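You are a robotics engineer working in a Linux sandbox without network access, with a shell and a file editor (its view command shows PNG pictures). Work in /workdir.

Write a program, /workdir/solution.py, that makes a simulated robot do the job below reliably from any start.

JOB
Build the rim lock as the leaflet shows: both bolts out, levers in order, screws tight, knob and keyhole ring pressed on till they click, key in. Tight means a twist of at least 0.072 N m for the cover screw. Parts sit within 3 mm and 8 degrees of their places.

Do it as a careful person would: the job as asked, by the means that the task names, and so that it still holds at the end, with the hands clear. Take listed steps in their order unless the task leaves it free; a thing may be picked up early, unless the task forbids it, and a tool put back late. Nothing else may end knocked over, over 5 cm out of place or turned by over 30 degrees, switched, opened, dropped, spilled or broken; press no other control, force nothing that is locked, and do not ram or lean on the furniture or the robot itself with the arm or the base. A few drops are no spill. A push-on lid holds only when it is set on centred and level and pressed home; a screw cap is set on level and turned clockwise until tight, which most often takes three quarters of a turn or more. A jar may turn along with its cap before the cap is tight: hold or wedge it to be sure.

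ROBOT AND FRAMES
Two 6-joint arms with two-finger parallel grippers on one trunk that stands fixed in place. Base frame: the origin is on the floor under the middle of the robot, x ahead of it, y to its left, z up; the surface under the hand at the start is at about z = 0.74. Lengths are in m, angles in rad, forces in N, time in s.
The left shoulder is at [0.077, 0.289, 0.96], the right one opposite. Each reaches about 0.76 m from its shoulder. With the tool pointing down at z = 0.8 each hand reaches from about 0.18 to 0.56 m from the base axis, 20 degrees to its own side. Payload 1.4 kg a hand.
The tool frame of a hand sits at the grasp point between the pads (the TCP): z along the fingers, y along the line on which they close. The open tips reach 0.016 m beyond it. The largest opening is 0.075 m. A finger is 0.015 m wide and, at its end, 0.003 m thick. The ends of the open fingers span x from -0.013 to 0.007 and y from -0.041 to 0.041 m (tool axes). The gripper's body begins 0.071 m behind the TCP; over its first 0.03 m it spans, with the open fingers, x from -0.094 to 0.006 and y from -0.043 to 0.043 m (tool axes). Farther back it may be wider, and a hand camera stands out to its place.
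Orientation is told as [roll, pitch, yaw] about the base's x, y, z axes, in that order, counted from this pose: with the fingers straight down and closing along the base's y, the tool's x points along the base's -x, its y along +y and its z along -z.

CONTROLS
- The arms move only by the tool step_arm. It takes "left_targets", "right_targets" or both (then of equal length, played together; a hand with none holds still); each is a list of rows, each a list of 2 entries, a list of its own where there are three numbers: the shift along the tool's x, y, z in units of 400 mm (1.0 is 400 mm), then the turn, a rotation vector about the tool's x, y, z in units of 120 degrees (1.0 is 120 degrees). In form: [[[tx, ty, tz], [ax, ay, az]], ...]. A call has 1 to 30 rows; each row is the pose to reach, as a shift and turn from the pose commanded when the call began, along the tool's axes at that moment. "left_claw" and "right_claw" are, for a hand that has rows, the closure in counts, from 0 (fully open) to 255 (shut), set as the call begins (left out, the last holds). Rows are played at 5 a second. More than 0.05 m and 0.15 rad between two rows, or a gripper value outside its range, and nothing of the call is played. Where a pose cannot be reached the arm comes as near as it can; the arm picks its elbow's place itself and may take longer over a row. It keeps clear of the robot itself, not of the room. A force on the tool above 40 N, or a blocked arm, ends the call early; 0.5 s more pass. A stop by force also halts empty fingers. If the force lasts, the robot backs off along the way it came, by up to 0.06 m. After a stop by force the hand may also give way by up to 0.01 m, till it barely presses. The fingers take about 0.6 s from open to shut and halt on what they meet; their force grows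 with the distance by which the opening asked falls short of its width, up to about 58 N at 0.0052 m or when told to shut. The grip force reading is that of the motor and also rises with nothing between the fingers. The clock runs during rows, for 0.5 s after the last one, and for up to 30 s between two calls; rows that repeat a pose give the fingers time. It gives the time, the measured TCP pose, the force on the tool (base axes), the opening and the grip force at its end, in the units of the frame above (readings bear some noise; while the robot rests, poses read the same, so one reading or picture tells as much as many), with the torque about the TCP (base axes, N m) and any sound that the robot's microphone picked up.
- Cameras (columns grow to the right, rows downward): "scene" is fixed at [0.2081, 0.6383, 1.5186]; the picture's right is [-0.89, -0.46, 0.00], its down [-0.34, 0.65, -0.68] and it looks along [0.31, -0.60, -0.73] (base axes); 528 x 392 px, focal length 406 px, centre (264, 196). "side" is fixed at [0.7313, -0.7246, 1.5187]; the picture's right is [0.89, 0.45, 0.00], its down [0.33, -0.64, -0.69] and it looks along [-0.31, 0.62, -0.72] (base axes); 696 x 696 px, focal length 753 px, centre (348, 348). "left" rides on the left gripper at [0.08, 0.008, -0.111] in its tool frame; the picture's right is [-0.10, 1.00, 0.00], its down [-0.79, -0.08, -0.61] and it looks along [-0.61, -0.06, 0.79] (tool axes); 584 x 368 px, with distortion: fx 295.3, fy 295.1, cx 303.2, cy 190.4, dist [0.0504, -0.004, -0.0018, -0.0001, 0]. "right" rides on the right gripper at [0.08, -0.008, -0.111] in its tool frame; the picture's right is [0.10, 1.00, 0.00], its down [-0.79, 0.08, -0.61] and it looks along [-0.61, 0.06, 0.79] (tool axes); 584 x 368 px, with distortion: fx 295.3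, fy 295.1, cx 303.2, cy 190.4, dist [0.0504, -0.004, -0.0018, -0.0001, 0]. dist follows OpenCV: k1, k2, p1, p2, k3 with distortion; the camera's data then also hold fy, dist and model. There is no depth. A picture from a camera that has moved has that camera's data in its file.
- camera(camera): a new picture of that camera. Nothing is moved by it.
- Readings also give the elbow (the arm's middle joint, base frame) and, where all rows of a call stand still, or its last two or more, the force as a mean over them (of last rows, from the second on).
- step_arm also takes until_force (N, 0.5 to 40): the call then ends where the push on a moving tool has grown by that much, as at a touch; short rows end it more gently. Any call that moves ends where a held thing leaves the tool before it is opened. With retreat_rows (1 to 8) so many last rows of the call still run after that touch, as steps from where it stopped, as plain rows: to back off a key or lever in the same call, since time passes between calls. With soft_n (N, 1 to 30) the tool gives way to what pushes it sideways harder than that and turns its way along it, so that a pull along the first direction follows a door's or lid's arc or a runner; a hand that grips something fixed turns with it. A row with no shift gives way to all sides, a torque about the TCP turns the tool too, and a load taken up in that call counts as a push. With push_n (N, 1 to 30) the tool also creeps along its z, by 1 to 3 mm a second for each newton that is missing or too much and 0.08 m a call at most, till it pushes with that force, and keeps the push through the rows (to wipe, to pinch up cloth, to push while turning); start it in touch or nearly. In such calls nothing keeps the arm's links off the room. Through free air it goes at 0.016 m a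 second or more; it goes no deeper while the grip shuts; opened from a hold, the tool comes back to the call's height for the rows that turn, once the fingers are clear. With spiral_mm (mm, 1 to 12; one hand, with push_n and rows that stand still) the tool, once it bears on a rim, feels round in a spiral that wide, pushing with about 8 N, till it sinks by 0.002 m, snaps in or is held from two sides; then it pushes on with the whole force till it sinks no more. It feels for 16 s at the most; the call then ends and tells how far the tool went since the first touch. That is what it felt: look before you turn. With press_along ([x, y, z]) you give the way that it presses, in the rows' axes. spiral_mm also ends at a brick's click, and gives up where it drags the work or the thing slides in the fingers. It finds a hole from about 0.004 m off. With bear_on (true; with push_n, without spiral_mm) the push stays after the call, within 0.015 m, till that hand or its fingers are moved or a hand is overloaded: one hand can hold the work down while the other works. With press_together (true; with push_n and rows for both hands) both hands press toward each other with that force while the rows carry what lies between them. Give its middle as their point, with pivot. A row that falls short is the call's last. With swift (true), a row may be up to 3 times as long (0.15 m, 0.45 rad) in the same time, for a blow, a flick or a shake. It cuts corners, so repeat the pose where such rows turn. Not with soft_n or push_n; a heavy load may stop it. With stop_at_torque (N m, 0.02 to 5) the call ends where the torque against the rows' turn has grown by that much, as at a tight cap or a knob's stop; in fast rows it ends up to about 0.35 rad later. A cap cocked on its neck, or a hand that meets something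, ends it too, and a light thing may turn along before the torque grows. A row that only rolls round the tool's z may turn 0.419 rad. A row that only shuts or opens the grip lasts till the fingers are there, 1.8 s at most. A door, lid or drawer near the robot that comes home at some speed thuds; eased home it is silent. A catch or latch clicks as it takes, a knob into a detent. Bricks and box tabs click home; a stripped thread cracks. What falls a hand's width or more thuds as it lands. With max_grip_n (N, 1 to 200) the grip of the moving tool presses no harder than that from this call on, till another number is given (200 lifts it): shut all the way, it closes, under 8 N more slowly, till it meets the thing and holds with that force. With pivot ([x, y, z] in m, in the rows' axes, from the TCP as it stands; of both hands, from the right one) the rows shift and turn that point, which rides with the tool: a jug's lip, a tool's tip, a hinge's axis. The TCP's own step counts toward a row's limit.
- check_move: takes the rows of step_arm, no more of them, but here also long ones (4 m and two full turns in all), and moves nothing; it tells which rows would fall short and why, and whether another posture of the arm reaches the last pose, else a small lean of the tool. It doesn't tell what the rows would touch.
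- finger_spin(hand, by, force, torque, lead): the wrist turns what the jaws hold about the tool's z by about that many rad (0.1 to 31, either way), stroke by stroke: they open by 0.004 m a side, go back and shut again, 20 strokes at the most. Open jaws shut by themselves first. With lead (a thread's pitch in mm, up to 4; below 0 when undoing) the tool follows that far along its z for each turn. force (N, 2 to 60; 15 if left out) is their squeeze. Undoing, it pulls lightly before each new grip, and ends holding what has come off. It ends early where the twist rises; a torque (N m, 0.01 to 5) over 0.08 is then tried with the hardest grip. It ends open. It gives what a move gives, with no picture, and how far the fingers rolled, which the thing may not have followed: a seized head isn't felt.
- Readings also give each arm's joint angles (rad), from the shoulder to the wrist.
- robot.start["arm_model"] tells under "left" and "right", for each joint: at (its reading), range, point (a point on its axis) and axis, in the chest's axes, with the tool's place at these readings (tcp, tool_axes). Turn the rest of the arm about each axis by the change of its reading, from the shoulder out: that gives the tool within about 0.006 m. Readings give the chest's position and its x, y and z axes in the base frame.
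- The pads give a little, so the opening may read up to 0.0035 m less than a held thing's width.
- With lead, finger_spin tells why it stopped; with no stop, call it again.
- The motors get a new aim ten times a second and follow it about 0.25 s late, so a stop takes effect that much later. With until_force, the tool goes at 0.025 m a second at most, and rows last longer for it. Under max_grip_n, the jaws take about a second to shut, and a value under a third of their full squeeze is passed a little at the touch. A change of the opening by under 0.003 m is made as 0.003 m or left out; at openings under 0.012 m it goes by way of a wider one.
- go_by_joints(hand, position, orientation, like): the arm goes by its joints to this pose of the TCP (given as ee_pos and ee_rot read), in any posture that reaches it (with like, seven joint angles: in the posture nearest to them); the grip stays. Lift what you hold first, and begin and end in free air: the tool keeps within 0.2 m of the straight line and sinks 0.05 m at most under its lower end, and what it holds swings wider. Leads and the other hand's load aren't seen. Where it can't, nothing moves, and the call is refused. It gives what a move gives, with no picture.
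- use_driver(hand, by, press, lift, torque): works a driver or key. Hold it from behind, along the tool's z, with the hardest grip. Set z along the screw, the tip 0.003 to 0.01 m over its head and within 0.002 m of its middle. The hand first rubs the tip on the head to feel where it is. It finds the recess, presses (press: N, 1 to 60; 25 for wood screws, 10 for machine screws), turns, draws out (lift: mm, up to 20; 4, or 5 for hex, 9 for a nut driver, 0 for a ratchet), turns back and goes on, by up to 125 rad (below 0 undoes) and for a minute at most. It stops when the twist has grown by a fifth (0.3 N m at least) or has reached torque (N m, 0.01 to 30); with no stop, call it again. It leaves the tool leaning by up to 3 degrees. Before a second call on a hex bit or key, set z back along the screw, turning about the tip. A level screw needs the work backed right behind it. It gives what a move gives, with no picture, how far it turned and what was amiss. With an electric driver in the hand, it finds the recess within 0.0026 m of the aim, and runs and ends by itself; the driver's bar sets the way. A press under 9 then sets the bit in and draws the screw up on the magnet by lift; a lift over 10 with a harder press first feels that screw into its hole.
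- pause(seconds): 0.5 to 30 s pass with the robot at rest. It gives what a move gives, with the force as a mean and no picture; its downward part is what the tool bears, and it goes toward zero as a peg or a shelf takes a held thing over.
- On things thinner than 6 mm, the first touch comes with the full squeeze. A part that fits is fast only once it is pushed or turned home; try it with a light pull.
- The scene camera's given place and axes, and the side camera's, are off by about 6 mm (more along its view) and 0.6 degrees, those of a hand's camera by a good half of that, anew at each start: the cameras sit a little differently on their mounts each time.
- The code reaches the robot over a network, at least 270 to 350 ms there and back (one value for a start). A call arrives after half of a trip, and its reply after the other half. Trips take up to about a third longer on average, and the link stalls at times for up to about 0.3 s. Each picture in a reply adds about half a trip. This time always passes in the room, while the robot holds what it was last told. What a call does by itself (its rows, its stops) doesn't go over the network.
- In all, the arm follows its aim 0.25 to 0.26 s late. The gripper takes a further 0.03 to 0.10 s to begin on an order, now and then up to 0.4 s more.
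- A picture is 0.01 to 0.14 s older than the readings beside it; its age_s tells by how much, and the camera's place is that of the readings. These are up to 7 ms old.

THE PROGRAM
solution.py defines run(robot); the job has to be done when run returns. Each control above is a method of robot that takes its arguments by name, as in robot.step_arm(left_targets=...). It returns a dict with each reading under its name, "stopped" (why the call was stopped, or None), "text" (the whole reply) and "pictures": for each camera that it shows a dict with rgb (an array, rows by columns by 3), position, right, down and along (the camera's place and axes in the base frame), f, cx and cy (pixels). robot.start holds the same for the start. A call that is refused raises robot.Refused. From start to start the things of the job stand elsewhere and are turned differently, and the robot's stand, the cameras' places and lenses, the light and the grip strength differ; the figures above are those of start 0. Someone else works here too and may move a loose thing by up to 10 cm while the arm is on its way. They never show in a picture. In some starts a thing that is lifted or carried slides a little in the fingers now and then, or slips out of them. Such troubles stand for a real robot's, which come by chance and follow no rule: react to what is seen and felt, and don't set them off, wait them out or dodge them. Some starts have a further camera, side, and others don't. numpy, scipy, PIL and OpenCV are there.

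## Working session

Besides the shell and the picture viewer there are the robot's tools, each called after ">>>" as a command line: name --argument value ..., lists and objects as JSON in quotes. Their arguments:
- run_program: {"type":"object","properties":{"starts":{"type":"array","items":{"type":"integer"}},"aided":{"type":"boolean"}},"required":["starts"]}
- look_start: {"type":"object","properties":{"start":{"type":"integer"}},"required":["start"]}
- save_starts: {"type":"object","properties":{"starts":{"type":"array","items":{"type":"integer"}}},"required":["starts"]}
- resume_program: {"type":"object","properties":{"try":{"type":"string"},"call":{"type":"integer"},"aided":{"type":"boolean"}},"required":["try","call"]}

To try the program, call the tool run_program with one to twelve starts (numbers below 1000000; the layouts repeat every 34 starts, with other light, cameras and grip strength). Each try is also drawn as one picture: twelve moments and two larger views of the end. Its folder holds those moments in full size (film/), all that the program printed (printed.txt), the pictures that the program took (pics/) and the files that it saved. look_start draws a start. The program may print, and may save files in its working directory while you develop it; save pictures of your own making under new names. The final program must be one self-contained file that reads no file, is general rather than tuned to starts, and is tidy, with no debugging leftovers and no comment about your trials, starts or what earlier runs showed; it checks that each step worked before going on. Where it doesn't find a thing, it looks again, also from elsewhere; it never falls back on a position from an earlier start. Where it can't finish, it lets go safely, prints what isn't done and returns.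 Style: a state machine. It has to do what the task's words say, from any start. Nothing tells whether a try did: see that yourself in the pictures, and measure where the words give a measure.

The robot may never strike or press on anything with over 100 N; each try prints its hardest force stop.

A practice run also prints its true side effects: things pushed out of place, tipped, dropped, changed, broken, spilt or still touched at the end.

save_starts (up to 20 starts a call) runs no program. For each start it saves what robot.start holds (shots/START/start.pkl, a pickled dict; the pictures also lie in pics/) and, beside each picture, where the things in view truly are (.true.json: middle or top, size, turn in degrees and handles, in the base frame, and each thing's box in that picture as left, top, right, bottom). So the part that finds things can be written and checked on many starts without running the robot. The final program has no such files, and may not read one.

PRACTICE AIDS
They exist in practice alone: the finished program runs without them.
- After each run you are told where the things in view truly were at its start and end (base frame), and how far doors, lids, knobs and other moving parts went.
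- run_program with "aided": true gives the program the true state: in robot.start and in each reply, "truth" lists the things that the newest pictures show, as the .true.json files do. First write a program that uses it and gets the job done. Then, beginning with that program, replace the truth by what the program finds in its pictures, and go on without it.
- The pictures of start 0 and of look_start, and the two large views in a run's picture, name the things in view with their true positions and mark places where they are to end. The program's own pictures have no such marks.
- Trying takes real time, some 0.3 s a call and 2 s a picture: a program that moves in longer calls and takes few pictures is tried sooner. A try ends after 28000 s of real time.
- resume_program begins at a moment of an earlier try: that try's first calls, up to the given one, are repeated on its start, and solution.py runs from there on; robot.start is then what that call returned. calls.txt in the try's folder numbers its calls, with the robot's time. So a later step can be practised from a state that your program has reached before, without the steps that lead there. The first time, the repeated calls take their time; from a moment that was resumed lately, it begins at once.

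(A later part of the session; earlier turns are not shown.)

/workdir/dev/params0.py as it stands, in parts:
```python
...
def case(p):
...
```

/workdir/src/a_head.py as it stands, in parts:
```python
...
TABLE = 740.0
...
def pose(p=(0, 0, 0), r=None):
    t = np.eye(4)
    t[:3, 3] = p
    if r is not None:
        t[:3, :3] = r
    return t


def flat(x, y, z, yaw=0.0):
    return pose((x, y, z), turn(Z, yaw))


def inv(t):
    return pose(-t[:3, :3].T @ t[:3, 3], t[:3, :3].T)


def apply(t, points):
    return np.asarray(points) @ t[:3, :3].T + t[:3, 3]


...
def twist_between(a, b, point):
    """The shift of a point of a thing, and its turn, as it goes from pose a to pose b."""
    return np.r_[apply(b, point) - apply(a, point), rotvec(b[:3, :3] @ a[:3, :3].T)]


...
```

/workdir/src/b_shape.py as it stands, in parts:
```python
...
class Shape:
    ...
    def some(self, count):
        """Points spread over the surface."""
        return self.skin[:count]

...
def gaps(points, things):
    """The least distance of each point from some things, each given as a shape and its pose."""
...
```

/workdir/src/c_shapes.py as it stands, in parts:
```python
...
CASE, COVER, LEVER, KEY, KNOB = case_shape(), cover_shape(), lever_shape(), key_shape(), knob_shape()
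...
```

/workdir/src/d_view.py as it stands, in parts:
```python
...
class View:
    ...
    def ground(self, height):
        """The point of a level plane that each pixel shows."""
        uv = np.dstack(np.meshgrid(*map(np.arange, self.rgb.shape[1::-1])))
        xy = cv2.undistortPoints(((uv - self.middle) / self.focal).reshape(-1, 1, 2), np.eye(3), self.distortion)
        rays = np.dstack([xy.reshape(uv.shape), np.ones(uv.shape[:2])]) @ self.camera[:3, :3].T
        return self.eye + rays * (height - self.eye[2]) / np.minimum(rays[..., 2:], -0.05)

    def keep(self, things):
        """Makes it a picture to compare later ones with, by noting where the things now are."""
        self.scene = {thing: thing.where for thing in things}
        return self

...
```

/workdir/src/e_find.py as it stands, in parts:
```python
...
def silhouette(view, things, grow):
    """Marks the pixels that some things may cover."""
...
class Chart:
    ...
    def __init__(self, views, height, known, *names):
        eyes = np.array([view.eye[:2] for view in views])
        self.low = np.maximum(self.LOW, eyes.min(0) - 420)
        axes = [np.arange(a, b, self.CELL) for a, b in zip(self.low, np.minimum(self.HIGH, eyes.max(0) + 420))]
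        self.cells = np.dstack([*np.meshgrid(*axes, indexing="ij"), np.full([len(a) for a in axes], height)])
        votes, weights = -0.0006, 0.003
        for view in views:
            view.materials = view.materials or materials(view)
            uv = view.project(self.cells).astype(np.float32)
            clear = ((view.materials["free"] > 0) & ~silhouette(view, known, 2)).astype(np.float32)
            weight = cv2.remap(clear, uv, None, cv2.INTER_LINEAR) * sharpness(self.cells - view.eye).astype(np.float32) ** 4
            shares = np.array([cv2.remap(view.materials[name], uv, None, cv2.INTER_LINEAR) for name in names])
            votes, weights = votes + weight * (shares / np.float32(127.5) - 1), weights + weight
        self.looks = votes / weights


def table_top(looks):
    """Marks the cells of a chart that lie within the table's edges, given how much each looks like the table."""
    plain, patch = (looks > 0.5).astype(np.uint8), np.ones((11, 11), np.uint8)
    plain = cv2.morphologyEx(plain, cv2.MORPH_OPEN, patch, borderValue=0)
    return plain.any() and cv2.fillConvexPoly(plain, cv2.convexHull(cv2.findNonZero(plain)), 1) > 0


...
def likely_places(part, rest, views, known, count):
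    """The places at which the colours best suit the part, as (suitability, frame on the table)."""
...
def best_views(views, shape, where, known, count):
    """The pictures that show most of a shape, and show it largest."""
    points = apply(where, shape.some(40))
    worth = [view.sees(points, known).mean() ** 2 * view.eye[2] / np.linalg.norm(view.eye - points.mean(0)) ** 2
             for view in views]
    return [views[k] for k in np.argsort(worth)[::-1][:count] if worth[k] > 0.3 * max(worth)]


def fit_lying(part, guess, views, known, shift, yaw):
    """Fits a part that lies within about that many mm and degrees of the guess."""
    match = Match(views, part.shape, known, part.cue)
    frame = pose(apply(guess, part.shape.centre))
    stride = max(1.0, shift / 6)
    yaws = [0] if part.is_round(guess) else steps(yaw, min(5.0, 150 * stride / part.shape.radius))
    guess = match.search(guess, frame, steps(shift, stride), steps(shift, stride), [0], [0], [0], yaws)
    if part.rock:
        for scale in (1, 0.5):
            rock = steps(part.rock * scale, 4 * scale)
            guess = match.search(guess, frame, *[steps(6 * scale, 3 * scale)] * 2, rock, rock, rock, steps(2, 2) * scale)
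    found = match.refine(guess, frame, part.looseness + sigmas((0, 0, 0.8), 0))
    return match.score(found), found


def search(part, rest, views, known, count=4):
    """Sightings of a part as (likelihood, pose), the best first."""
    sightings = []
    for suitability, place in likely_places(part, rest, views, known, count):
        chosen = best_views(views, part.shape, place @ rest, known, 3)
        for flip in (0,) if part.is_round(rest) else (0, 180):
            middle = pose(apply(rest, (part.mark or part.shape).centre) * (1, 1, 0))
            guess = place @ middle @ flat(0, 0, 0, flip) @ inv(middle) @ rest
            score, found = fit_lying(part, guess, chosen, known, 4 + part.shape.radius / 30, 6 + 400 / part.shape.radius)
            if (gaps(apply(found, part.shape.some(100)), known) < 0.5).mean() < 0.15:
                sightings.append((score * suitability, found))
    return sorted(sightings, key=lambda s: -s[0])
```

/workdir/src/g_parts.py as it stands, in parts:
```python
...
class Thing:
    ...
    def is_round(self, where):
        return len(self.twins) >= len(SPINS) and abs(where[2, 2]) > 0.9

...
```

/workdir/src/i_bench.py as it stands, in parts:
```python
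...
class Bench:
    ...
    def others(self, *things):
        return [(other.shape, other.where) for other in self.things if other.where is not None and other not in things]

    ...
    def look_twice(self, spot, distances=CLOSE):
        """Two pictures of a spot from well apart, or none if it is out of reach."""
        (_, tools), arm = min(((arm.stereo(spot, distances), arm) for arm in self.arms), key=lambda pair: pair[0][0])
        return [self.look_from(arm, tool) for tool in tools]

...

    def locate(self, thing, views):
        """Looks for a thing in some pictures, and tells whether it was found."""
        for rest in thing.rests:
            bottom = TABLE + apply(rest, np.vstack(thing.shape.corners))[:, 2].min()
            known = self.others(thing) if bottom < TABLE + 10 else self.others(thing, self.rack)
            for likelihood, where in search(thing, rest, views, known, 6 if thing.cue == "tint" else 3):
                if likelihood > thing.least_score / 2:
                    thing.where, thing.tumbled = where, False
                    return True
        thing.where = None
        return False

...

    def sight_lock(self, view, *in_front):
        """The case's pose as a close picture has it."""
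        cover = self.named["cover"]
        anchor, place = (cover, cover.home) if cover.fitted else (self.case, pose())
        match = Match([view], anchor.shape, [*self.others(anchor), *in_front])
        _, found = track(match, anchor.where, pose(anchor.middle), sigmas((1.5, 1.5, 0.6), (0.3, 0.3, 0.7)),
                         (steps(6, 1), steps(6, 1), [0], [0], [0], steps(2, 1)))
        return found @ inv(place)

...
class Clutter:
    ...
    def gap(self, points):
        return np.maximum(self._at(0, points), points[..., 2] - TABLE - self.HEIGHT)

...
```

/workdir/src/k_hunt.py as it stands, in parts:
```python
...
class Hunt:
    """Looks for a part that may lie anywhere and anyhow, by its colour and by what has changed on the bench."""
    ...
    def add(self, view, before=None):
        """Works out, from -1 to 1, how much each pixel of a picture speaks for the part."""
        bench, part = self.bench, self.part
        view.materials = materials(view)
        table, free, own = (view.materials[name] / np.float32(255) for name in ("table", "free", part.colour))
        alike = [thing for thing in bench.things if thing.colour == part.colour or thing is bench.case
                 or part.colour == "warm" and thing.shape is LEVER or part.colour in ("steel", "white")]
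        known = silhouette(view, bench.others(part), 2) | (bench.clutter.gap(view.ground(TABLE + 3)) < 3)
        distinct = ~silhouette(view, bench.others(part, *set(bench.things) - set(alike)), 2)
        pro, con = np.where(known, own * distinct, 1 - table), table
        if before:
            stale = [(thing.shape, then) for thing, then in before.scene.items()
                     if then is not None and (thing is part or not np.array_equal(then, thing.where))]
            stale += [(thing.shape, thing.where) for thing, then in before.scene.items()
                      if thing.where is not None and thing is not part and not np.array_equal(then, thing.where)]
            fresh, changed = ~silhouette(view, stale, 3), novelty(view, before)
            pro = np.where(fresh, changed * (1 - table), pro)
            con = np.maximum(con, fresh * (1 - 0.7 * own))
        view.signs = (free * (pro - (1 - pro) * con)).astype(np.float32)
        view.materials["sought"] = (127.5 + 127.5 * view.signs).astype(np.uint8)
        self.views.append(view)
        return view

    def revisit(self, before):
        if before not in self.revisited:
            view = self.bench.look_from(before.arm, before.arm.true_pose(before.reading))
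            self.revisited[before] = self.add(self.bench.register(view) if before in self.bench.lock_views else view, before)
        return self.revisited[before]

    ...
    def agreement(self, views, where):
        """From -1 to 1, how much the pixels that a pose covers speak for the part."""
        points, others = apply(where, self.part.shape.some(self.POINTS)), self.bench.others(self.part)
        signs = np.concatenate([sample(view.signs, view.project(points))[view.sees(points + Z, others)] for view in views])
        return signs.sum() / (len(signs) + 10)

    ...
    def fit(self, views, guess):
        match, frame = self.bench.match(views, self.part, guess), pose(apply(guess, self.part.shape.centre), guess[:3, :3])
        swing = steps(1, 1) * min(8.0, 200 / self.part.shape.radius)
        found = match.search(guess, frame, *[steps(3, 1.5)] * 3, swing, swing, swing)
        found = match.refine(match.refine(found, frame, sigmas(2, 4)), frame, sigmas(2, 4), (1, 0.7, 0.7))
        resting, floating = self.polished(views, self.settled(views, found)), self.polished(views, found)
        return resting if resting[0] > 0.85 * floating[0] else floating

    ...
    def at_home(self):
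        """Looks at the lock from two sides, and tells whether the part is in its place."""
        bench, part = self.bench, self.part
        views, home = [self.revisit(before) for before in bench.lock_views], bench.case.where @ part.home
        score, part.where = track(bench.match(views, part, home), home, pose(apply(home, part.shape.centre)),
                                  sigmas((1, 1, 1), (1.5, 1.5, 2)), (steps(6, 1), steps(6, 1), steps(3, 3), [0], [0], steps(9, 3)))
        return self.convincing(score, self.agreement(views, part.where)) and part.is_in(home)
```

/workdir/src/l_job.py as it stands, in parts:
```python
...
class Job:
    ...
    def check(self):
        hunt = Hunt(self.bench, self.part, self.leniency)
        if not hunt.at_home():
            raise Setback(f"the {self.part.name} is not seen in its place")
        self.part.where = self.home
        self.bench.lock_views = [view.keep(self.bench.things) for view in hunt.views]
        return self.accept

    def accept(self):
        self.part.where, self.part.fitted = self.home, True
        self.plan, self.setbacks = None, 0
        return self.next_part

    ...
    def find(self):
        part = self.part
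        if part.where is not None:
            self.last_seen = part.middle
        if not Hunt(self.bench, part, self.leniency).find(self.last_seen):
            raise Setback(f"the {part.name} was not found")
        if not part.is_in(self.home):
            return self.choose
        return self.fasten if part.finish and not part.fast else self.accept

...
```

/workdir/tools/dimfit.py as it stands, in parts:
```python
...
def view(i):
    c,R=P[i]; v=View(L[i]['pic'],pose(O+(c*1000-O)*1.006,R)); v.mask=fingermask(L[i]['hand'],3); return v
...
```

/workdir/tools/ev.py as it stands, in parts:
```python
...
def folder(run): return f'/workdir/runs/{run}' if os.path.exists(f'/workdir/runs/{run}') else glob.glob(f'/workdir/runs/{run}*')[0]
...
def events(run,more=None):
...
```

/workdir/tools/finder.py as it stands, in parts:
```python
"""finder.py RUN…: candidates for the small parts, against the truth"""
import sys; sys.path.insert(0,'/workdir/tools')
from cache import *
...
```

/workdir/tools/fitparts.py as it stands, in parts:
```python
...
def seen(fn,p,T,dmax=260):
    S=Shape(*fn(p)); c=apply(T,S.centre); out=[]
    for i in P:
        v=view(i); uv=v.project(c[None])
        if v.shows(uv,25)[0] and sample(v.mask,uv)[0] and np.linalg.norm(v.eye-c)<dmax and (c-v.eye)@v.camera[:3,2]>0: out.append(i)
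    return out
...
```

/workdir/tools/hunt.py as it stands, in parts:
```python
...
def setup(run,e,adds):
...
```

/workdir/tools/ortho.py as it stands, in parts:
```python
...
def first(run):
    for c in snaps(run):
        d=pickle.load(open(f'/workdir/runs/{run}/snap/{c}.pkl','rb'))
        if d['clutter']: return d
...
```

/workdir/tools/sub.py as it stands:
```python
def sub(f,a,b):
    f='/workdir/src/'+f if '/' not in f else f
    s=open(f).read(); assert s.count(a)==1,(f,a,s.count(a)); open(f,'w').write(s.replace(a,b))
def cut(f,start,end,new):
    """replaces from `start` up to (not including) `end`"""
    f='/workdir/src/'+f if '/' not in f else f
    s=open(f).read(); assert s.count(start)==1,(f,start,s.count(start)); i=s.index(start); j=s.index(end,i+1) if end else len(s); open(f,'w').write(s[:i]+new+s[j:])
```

View /tmp/a.png

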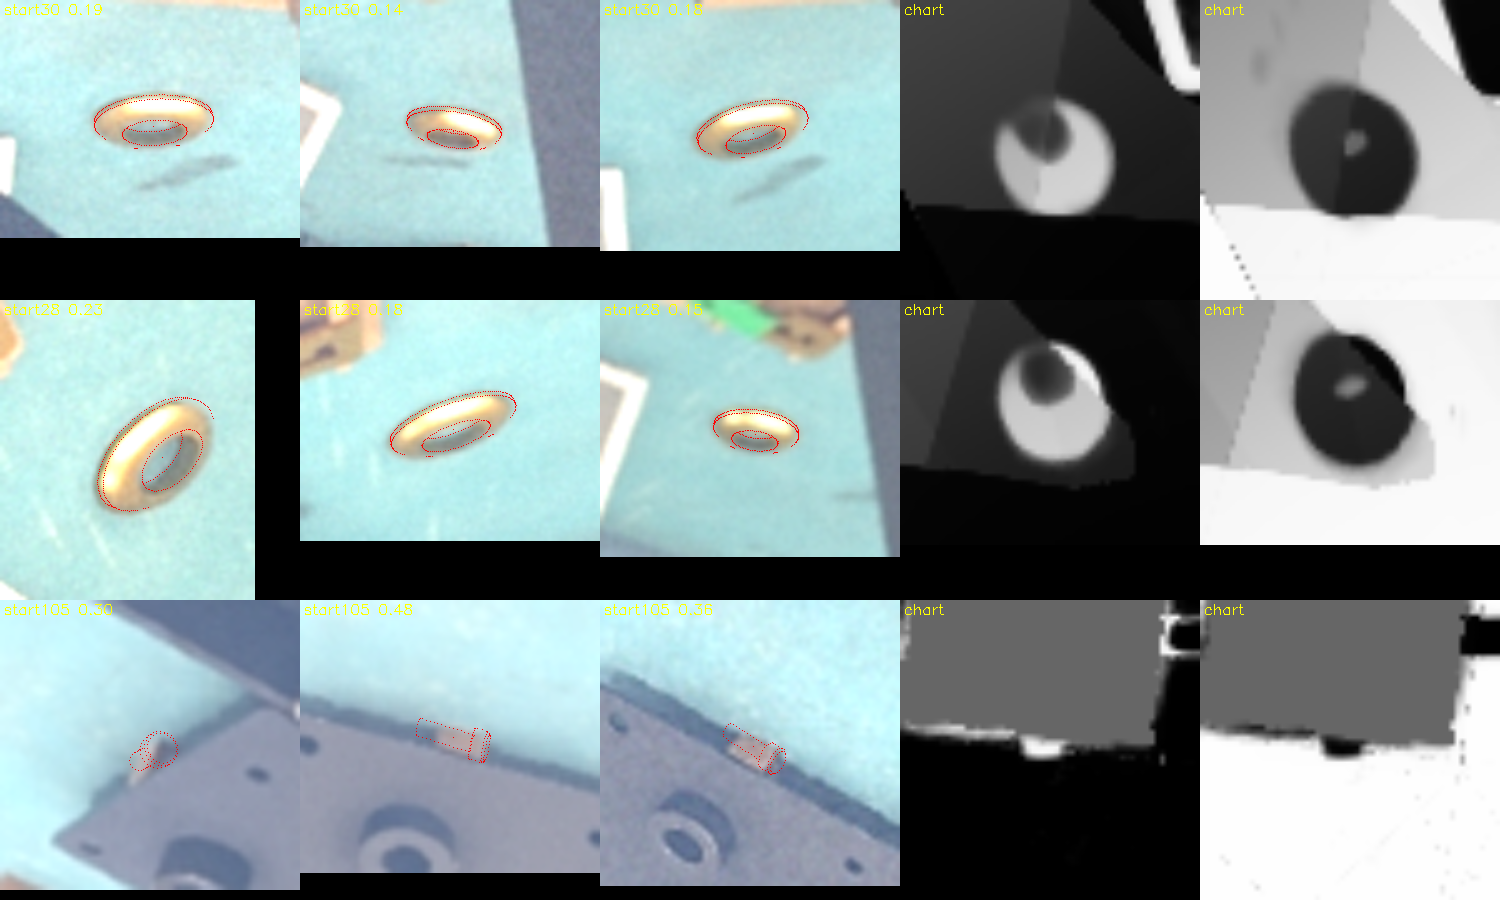

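```bash
cd /workdir && cat > /tmp/e6.py <<'EOF'
import sys; sys.path.insert(0,'/workdir/tools')
from sub import *
f='e_find.py'
sub(f,"votes, weights = -0.0006, 0.003","votes, weights = -0.0002, 0.001")
sub(f,"(looks > 0.5).astype","(looks > 0.3).astype")
cut(f,"def search(part, rest, views, known, count=4):",None,'''def search(part, rest, views, known):
    """Sightings of a part as (likelihood, pose), the best first."""
    sightings, middle = [], pose(apply(rest, (part.mark or part.shape).centre) * (1, 1, 0))
    for suitability, place in likely_places(part, rest, views, known, 6 if part.cue == "tint" else 3):
        chosen = best_views(views, part.shape, place @ rest, known, 3)
        score, found = max((fit_lying(part, place @ middle @ flat(0, 0, 0, flip) @ inv(middle) @ rest, chosen, known)
                            for flip in ((0,) if part.is_round(rest) else (0, 180))), key=lambda fit: fit[0])
        if (gaps(apply(found, part.shape.some(100)), known) < 0.5).mean() < 0.15:
            sightings.append((score * suitability, found))
    return sorted(sightings, key=lambda s: -s[0])
''')
sub(f,'''def fit_lying(part, guess, views, known, shift, yaw):
    """Fits a part that lies within about that many mm and degrees of the guess."""
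''','''def fit_lying(part, guess, views, known):
    """Score and pose of a part that lies about where its colours were seen."""
    shift, yaw = 4 + part.shape.radius / 30, 6 + 400 / part.shape.radius
''')
f='i_bench.py'
cut(f,"    def locate(self, thing, views):","    def sight_lock(",'''    def sightings(self, thing, views):
        """The places at which some pictures may show a thing, as (likelihood, pose), the likeliest first."""
        for rest in thing.rests:
            bottom = TABLE + apply(rest, np.vstack(thing.shape.corners))[:, 2].min()
            found = search(thing, rest, views, self.others(thing) if bottom < TABLE + 10 else self.others(thing, self.rack))
            if found and found[0][0] > 0.4 * thing.least_score:
                return found
        return []

    def locate(self, thing, views):
        """Looks for a thing in some pictures, and tells how likely it is to lie where it was found."""
        likelihood, where = (self.sightings(thing, views) or [(0, None)])[0]
        thing.where, thing.tumbled = where if likelihood > thing.least_score / 2 else None, False
        return likelihood

    def identify(self, part, views):
        """Locates a part with close looks at its likeliest places, since from afar a stain or a glint may pass for it."""
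        part.where = None
        for _, where in self.sightings(part, views)[:4]:
            views += self.look_twice(apply(where, part.shape.centre))
            if self.locate(part, views) > 0.5 * part.least_score + 0.12:
                break
        return part.where is not None

''')
f='k_hunt.py'
sub(f,"""or part.colour == "warm" and thing.shape is LEVER""","""or part.colour == "brass" and thing.shape is LEVER""")
EOF
python3 /tmp/e6.py; grep -n "fit_lying\|search(" src/*.py | grep -v "match.search\|def "; cat tools/hunt.py; grep -n "CONVINCING\|SETBACK" runs/036_start110/log.txt | head -40
```

```text
src/e_find.py:153:        score, found = max((fit_lying(part, place @ middle @ flat(0, 0, 0, flip) @ inv(middle) @ rest, chosen, known)
src/f_arm.py:94:        self.clicked |= bool(re.search("heard:.*(snap|click)", reply["text"]))
src/i_bench.py:139:            found = search(thing, rest, views, self.others(thing) if bottom < TABLE + 10 else self.others(thing, self.rack))
src/k_hold.py:29:        self.centre_search((0, 0))
src/k_hold.py:105:                self.centre_search(at[:2])
src/k_hunt.py:180:        if self.search(first, last) or self.search(bench.lock_views + bench.bench_views, last):
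src/k_screw.py:65:        rolled = re.search(r"fingers rolled: (-?[\d.]+)", arm.reply["text"])
"""hunt.py RUN [k]: replays the k-th examine of a run offline"""
from ev import *
from snap import load_snap
def hunts(run):
    more=[]; events(run,more); out=[]; adds=[]
    for e,V in more:
        if e[0]=='add': adds.append((e,V))
        else: out.append((e,[a for a in adds if a[0][2] in e[2]])); 
    if not out or adds[-1][0][6]>out[-1][0][6]:
        import re; l=[x for x in open(folder(run)+'/log.txt') if 'EXAMINE [' in x][-1]; spot=np.array(list(map(float,l.split('[')[1].split(']')[0].split()))); c=int(l.split()[0])
        f=int([x for x in open(folder(run)+'/log.txt') if '== find' in x][-1].split()[0]); mine=[a for a in adds if a[0][6]>f]
        out.append((('examine',mine[0][0][1],[a[0][2] for a in mine],spot,None,[],mine[-1][0][6]),mine))
    return out
def setup(run,e,adds):
    snaps=[int(os.path.basename(f)[:-4]) for f in glob.glob(folder(run)+'/snap/*.pkl')]; job=load_snap(os.path.basename(folder(run)),max(s for s in snaps if s<adds[0][0][6])); B=job.bench
    for t in B.things: t.where=adds[-1][0][5][t.name]
    H=Hunt(B,B.named[e[1]]); H.fresh=[]; lock=[r['vid'] for r in job.d['refs']['lock_views']]; H.lock=[]
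    for (_,name,vid,bid,scene,wh,call),V in adds:
        before=bid and V[bid]
        if before: before.scene={t:scene[t.name] for t in B.things}
        v=H.add(V[vid],before or None)
        if before: H.revisited[before]=v
        else: H.fresh.append(v)
        if bid in lock: H.lock.append(v)
    B.lock_views=[b for b in H.revisited if b.vid in lock]
    H.add=lambda v,b=None:v; B.register=lambda v:v; B.look_twice=lambda *a:H.fresh[-2:]
    H.fits=[]; fit=H.fit; H.fit=lambda *a:H.fits.append(fit(*a)) or H.fits[-1]
    conv=H.convincing; H.convincing=lambda s,a:print('  score %.2f agreement %.2f'%(s,a)) or conv(s,a)
    return B,H
def pictures(B,H,spot,size=300):
    ims=[]; p=H.part; W=p.where if p.where is not None else max(H.fits,key=lambda f:f[0])[1]
    for v in H.fresh[-2:]:
        u=v.project(spot); h=max(30,p.shape.radius*1.5*295/np.linalg.norm(v.eye-spot)); box=[u-h,u+h]
        ims.append(draw(v,[(p.shape,W)],size,0,B.others(p),box)); a=np.clip(u-h,0,[570,355]).astype(int); b=(u+h).astype(int)
        ims.append(cv2.resize(v.materials['sought'][a[1]:b[1],a[0]:b[0]],ims[-1].shape[1::-1]))
    return ims
if __name__=='__main__':
    ims=[]; labels=[]
    for arg in sys.argv[1:]:
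        run,*ks=arg.split(':'); HH=hunts(run)
        for k in map(int,ks) if ks else range(len(HH)):
            e,adds=HH[k]; B,H=setup(run,e,adds); t=time.time(); r=H.examine(e[3])
            print(run,k,e[1],r,'%.1f s'%(time.time()-t),' '.join('%.2f'%s for s,_ in H.fits),r and (H.part.middle,H.part.tumbled,H.part.where[2,:3]))
            ims+=pictures(B,H,e[3],380); labels+=['%s:%d %s'%(run,k,e[1]),'','','']
    mont(ims,4,labels=labels)
79: 160  432.9    CONVINCING deadbolt score 0.76 agreement 0.97
120: 207  527.1    CONVINCING red lever score 0.63 agreement 0.62
222: 324  783.4 SETBACK fit yellow lever Setback('the yellow lever would not go in')
266: 385  917.2    CONVINCING yellow lever score 0.67 agreement 0.34
325: 461 1085.8    CONVINCING green lever score 0.66 agreement 0.07
326: 461 1085.8 SETBACK check green lever Setback('the green lever is not seen in its place')
341: 481 1136.1    CONVINCING green lever score 0.67 agreement 0.04
383: 603 1456.1 SETBACK find green lever Setback('the green lever was not found')
398: 625 1520.6    CONVINCING green lever score 0.67 agreement 0.04
439: 665 1598.7    CONVINCING blue lever score 0.61 agreement -0.00
440: 665 1598.7 SETBACK check blue lever Setback('the blue lever is not seen in its place')
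455: 684 1642.7    CONVINCING blue lever score 0.27 agreement -0.05
462: 690 1660.8    CONVINCING blue lever score 0.46 agreement -0.15
508: 809 1951.0 SETBACK pick blue lever Setback('the blue lever is not where it was')
520: 829 2000.9    CONVINCING blue lever score 0.25 agreement 0.07
528: 834 2018.0 SETBACK pick blue lever Setback('the blue lever is not where it was')
539: 852 2065.9    CONVINCING blue lever score 0.29 agreement -0.33
590: 974 2381.6 SETBACK pick blue lever Setback('the blue lever is not where it was')
601: 991 2421.5    CONVINCING blue lever score 0.25 agreement 0.13
610: 997 2443.1 SETBACK pick blue lever Setback('the blue lever is not where it was')
621:1015 2497.0    CONVINCING blue lever score 0.32 agreement -0.20
652:1082 2678.0    CONVINCING blue lever score 0.28 agreement -0.23
681:1150 2852.6 SETBACK pick blue lever Setback('the blue lever is not where it was')
```

```bash
cd /workdir && cat > /tmp/e7.py <<'EOF'
import sys; sys.path.insert(0,'/workdir/tools')
from sub import *
f='k_hunt.py'
cut(f,"""        alike = [thing for""","""        if before:""",'''        table *= 1 - own * (part.colour == "green")
        unlike = [thing for thing in bench.things if part.colour in ("red", "green", "blue") or (
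            thing is not bench.case and part.colour in ("brass", "yellow") and thing.colour in ("dark", "steel"))]
        known = silhouette(view, bench.others(part), 2) | (bench.clutter.gap(view.ground(TABLE + 3)) < 3)
        pro, con = np.where(known, own * ~silhouette(view, bench.others(part, *unlike), 2), 1 - table), table
''')
sub(f,"""        points, others = apply(where, self.part.shape.some(self.POINTS)), self.bench.others(self.part)""",
"""        points, others = apply(where, (self.part.mark or self.part.shape).some(self.POINTS)), self.bench.others(self.part)""")
f='l_job.py'
cut(f,"""        self.part.where = self.home
        self.bench.lock_views""","""        self.plan, self.setbacks = None, 0""",'''        return self.accept(hunt)

    def accept(self, hunt):
        """Notes the part as fitted, and how the lock looks with it."""
        self.part.where, self.part.fitted = self.home, True
        self.bench.lock_views = [hunt.revisit(before).keep(self.bench.things) for before in self.bench.lock_views]
''')
sub(f,"""        if not Hunt(self.bench, part, self.leniency).find(self.last_seen):""","""        hunt = Hunt(self.bench, part, self.leniency)
        if not hunt.find(self.last_seen):""")
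sub(f,"""and not part.fast else self.accept""","""and not part.fast else self.accept(hunt)""")
EOF
python3 /tmp/e7.py; cat > tools/athome.py <<'EOF'
"""athome.py RUN…: replays the checks of a run"""
from hunt import *
for run in sys.argv[1:]:
    more=[]; events(run,more); adds=[(e,V) for e,V in more if e[0]=='add']; out=[]
    for l in open(folder(run)+'/log.txt'):
        if '== check' in l:
            c=int(l.split()[0]); mine=[a for a in adds if a[0][6]>c][:2]
            if len(mine)<2: continue
            for a in mine: a[0][5].setdefault('screwdriver',None); a[0][4].setdefault('screwdriver',None)
            B,H=setup(run,('',mine[0][0][1]),mine); H.convincing=lambda s,a:out.append('%s %.2f %.2f'%(H.part.name[:6],s,a)) or True
            r=H.at_home(); home=B.case.where@H.part.home; out[-1]+=' %s%s'%((twist_between(home,H.part.where,H.part.shape.centre)[:3]@B.case.where[:3,:3]).round(1),'' if r else ' NO')
    print(run,' | '.join(out),flush=True)
EOF
export OMP_NUM_THREADS=1; cd tools; timeout 500 python3 athome.py 036_start110 036_start102 036_start104 036_start105 036_start109 036_start113 037_start102 037_start113
```

```text
036_start110 deadbo 0.76 0.97 [-0.6  0.1 -0. ] | red le 0.63 0.96 [-0.7 -0.4  0.9] | yellow 0.67 0.98 [-0.2 -0.4  0.9] | green  0.66 0.80 [-0.3 -0.4  0.4] | blue l 0.61 0.65 [0.4 0.8 0.5]
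036_start102 deadbo 0.79 0.94 [-0.9  0.6  0.2] | red le 0.66 0.96 [-0.5  1.   0.2] | yellow 0.67 0.98 [-0.4 -0.1  0.8] | green  0.66 0.89 [0.2 0.3 0.3] | blue l 0.70 0.98 [-0.5 -0.   0.1] | white  0.70 0.94 [ 0.3 -0.5  0.7] | latch 0.79 0.93 [-0.4  0.5  0.1] | follow 0.71 0.92 [-0.6  0.2 -0.2] | spring 0.40 0.70 [-0.4  0.2 -0.5] | cover 0.67 0.41 [-0.   0.3 -0.4] | first  0.69 0.70 [-0.   0.6  0.1] | second 0.70 0.65 [0.3 0.8 0.3]
036_start104 deadbo 0.79 0.91 [ 0.  -0.4  0. ] | red le 0.68 0.96 [ 0.5  0.7 -0.4] | yellow 0.72 0.98 [-0.5  0.2  0.3] | green  0.72 0.79 [ 0.1  0.4 -0.1] | blue l 0.69 0.98 [ 0.   1.  -0.3] | white  0.69 0.89 [ 0.3 -0.1  0.3] | latch 0.77 0.96 [ 1.1 -0.5 -0.6] | follow 0.72 0.88 [ 0.  -0.6  0.1] | spring 0.43 0.79 [-1.1  0.  -0.9] | cover 0.66 0.39 [-0.6 -0.  -0.5] | first  0.73 0.73 [ 0.2  0.7 -0.1]
036_start105 deadbo 0.75 0.97 [-0.3  0.3  0.3] | red le 0.63 0.95 [-0.3 -0.3  0.5] | yellow 0.64 0.98 [-0.6 -0.   0.1] | green  0.58 0.93 [-0.3 -1.3  0.5] | blue l 0.63 0.98 [0.3 0.5 0.8] | white  0.63 0.93 [ 0.  -0.5  0.7] | latch 0.70 0.94 [-0.8  0.5  0.2]
036_start109 deadbo 0.74 0.90 [0.6 0.3 0.2] | red le 0.62 0.97 [0.6 1.5 0.4] | yellow 0.61 0.98 [-0.5 -0.1  0.5] | green  0.66 0.79 [0.3 0.3 0.7] | blue l 0.70 0.98 [-0.1  0.6  0.3] | white  0.72 0.93 [-0.4  0.   0.6] | latch 0.75 0.94 [-0.1  0.6 -0.3] | follow 0.67 0.87 [-0.2 -0.3  0.3]
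036_start113 deadbo 0.78 0.96 [0.3 0.5 0.3] | red le 0.65 0.96 [-0.2  0.1  0.7] | yellow 0.71 0.98 [0.2 0.2 0.7] | green  0.71 0.84 [-0.3  0.5  0.4] | blue l 0.72 0.98 [-0.1  0.2  0.3] | white  0.74 0.90 [ 0.3 -0.2  0.7] | latch 0.75 0.93 [-1.4  0.6  0.3] | follow 0.71 0.87 [-0.3 -0.1  0.2] | spring 0.44 0.36 [-0.1  1.1  1.2] | cover 0.67 0.37 [-0.1  0.1  0.6]
037_start102 
037_start113 
```

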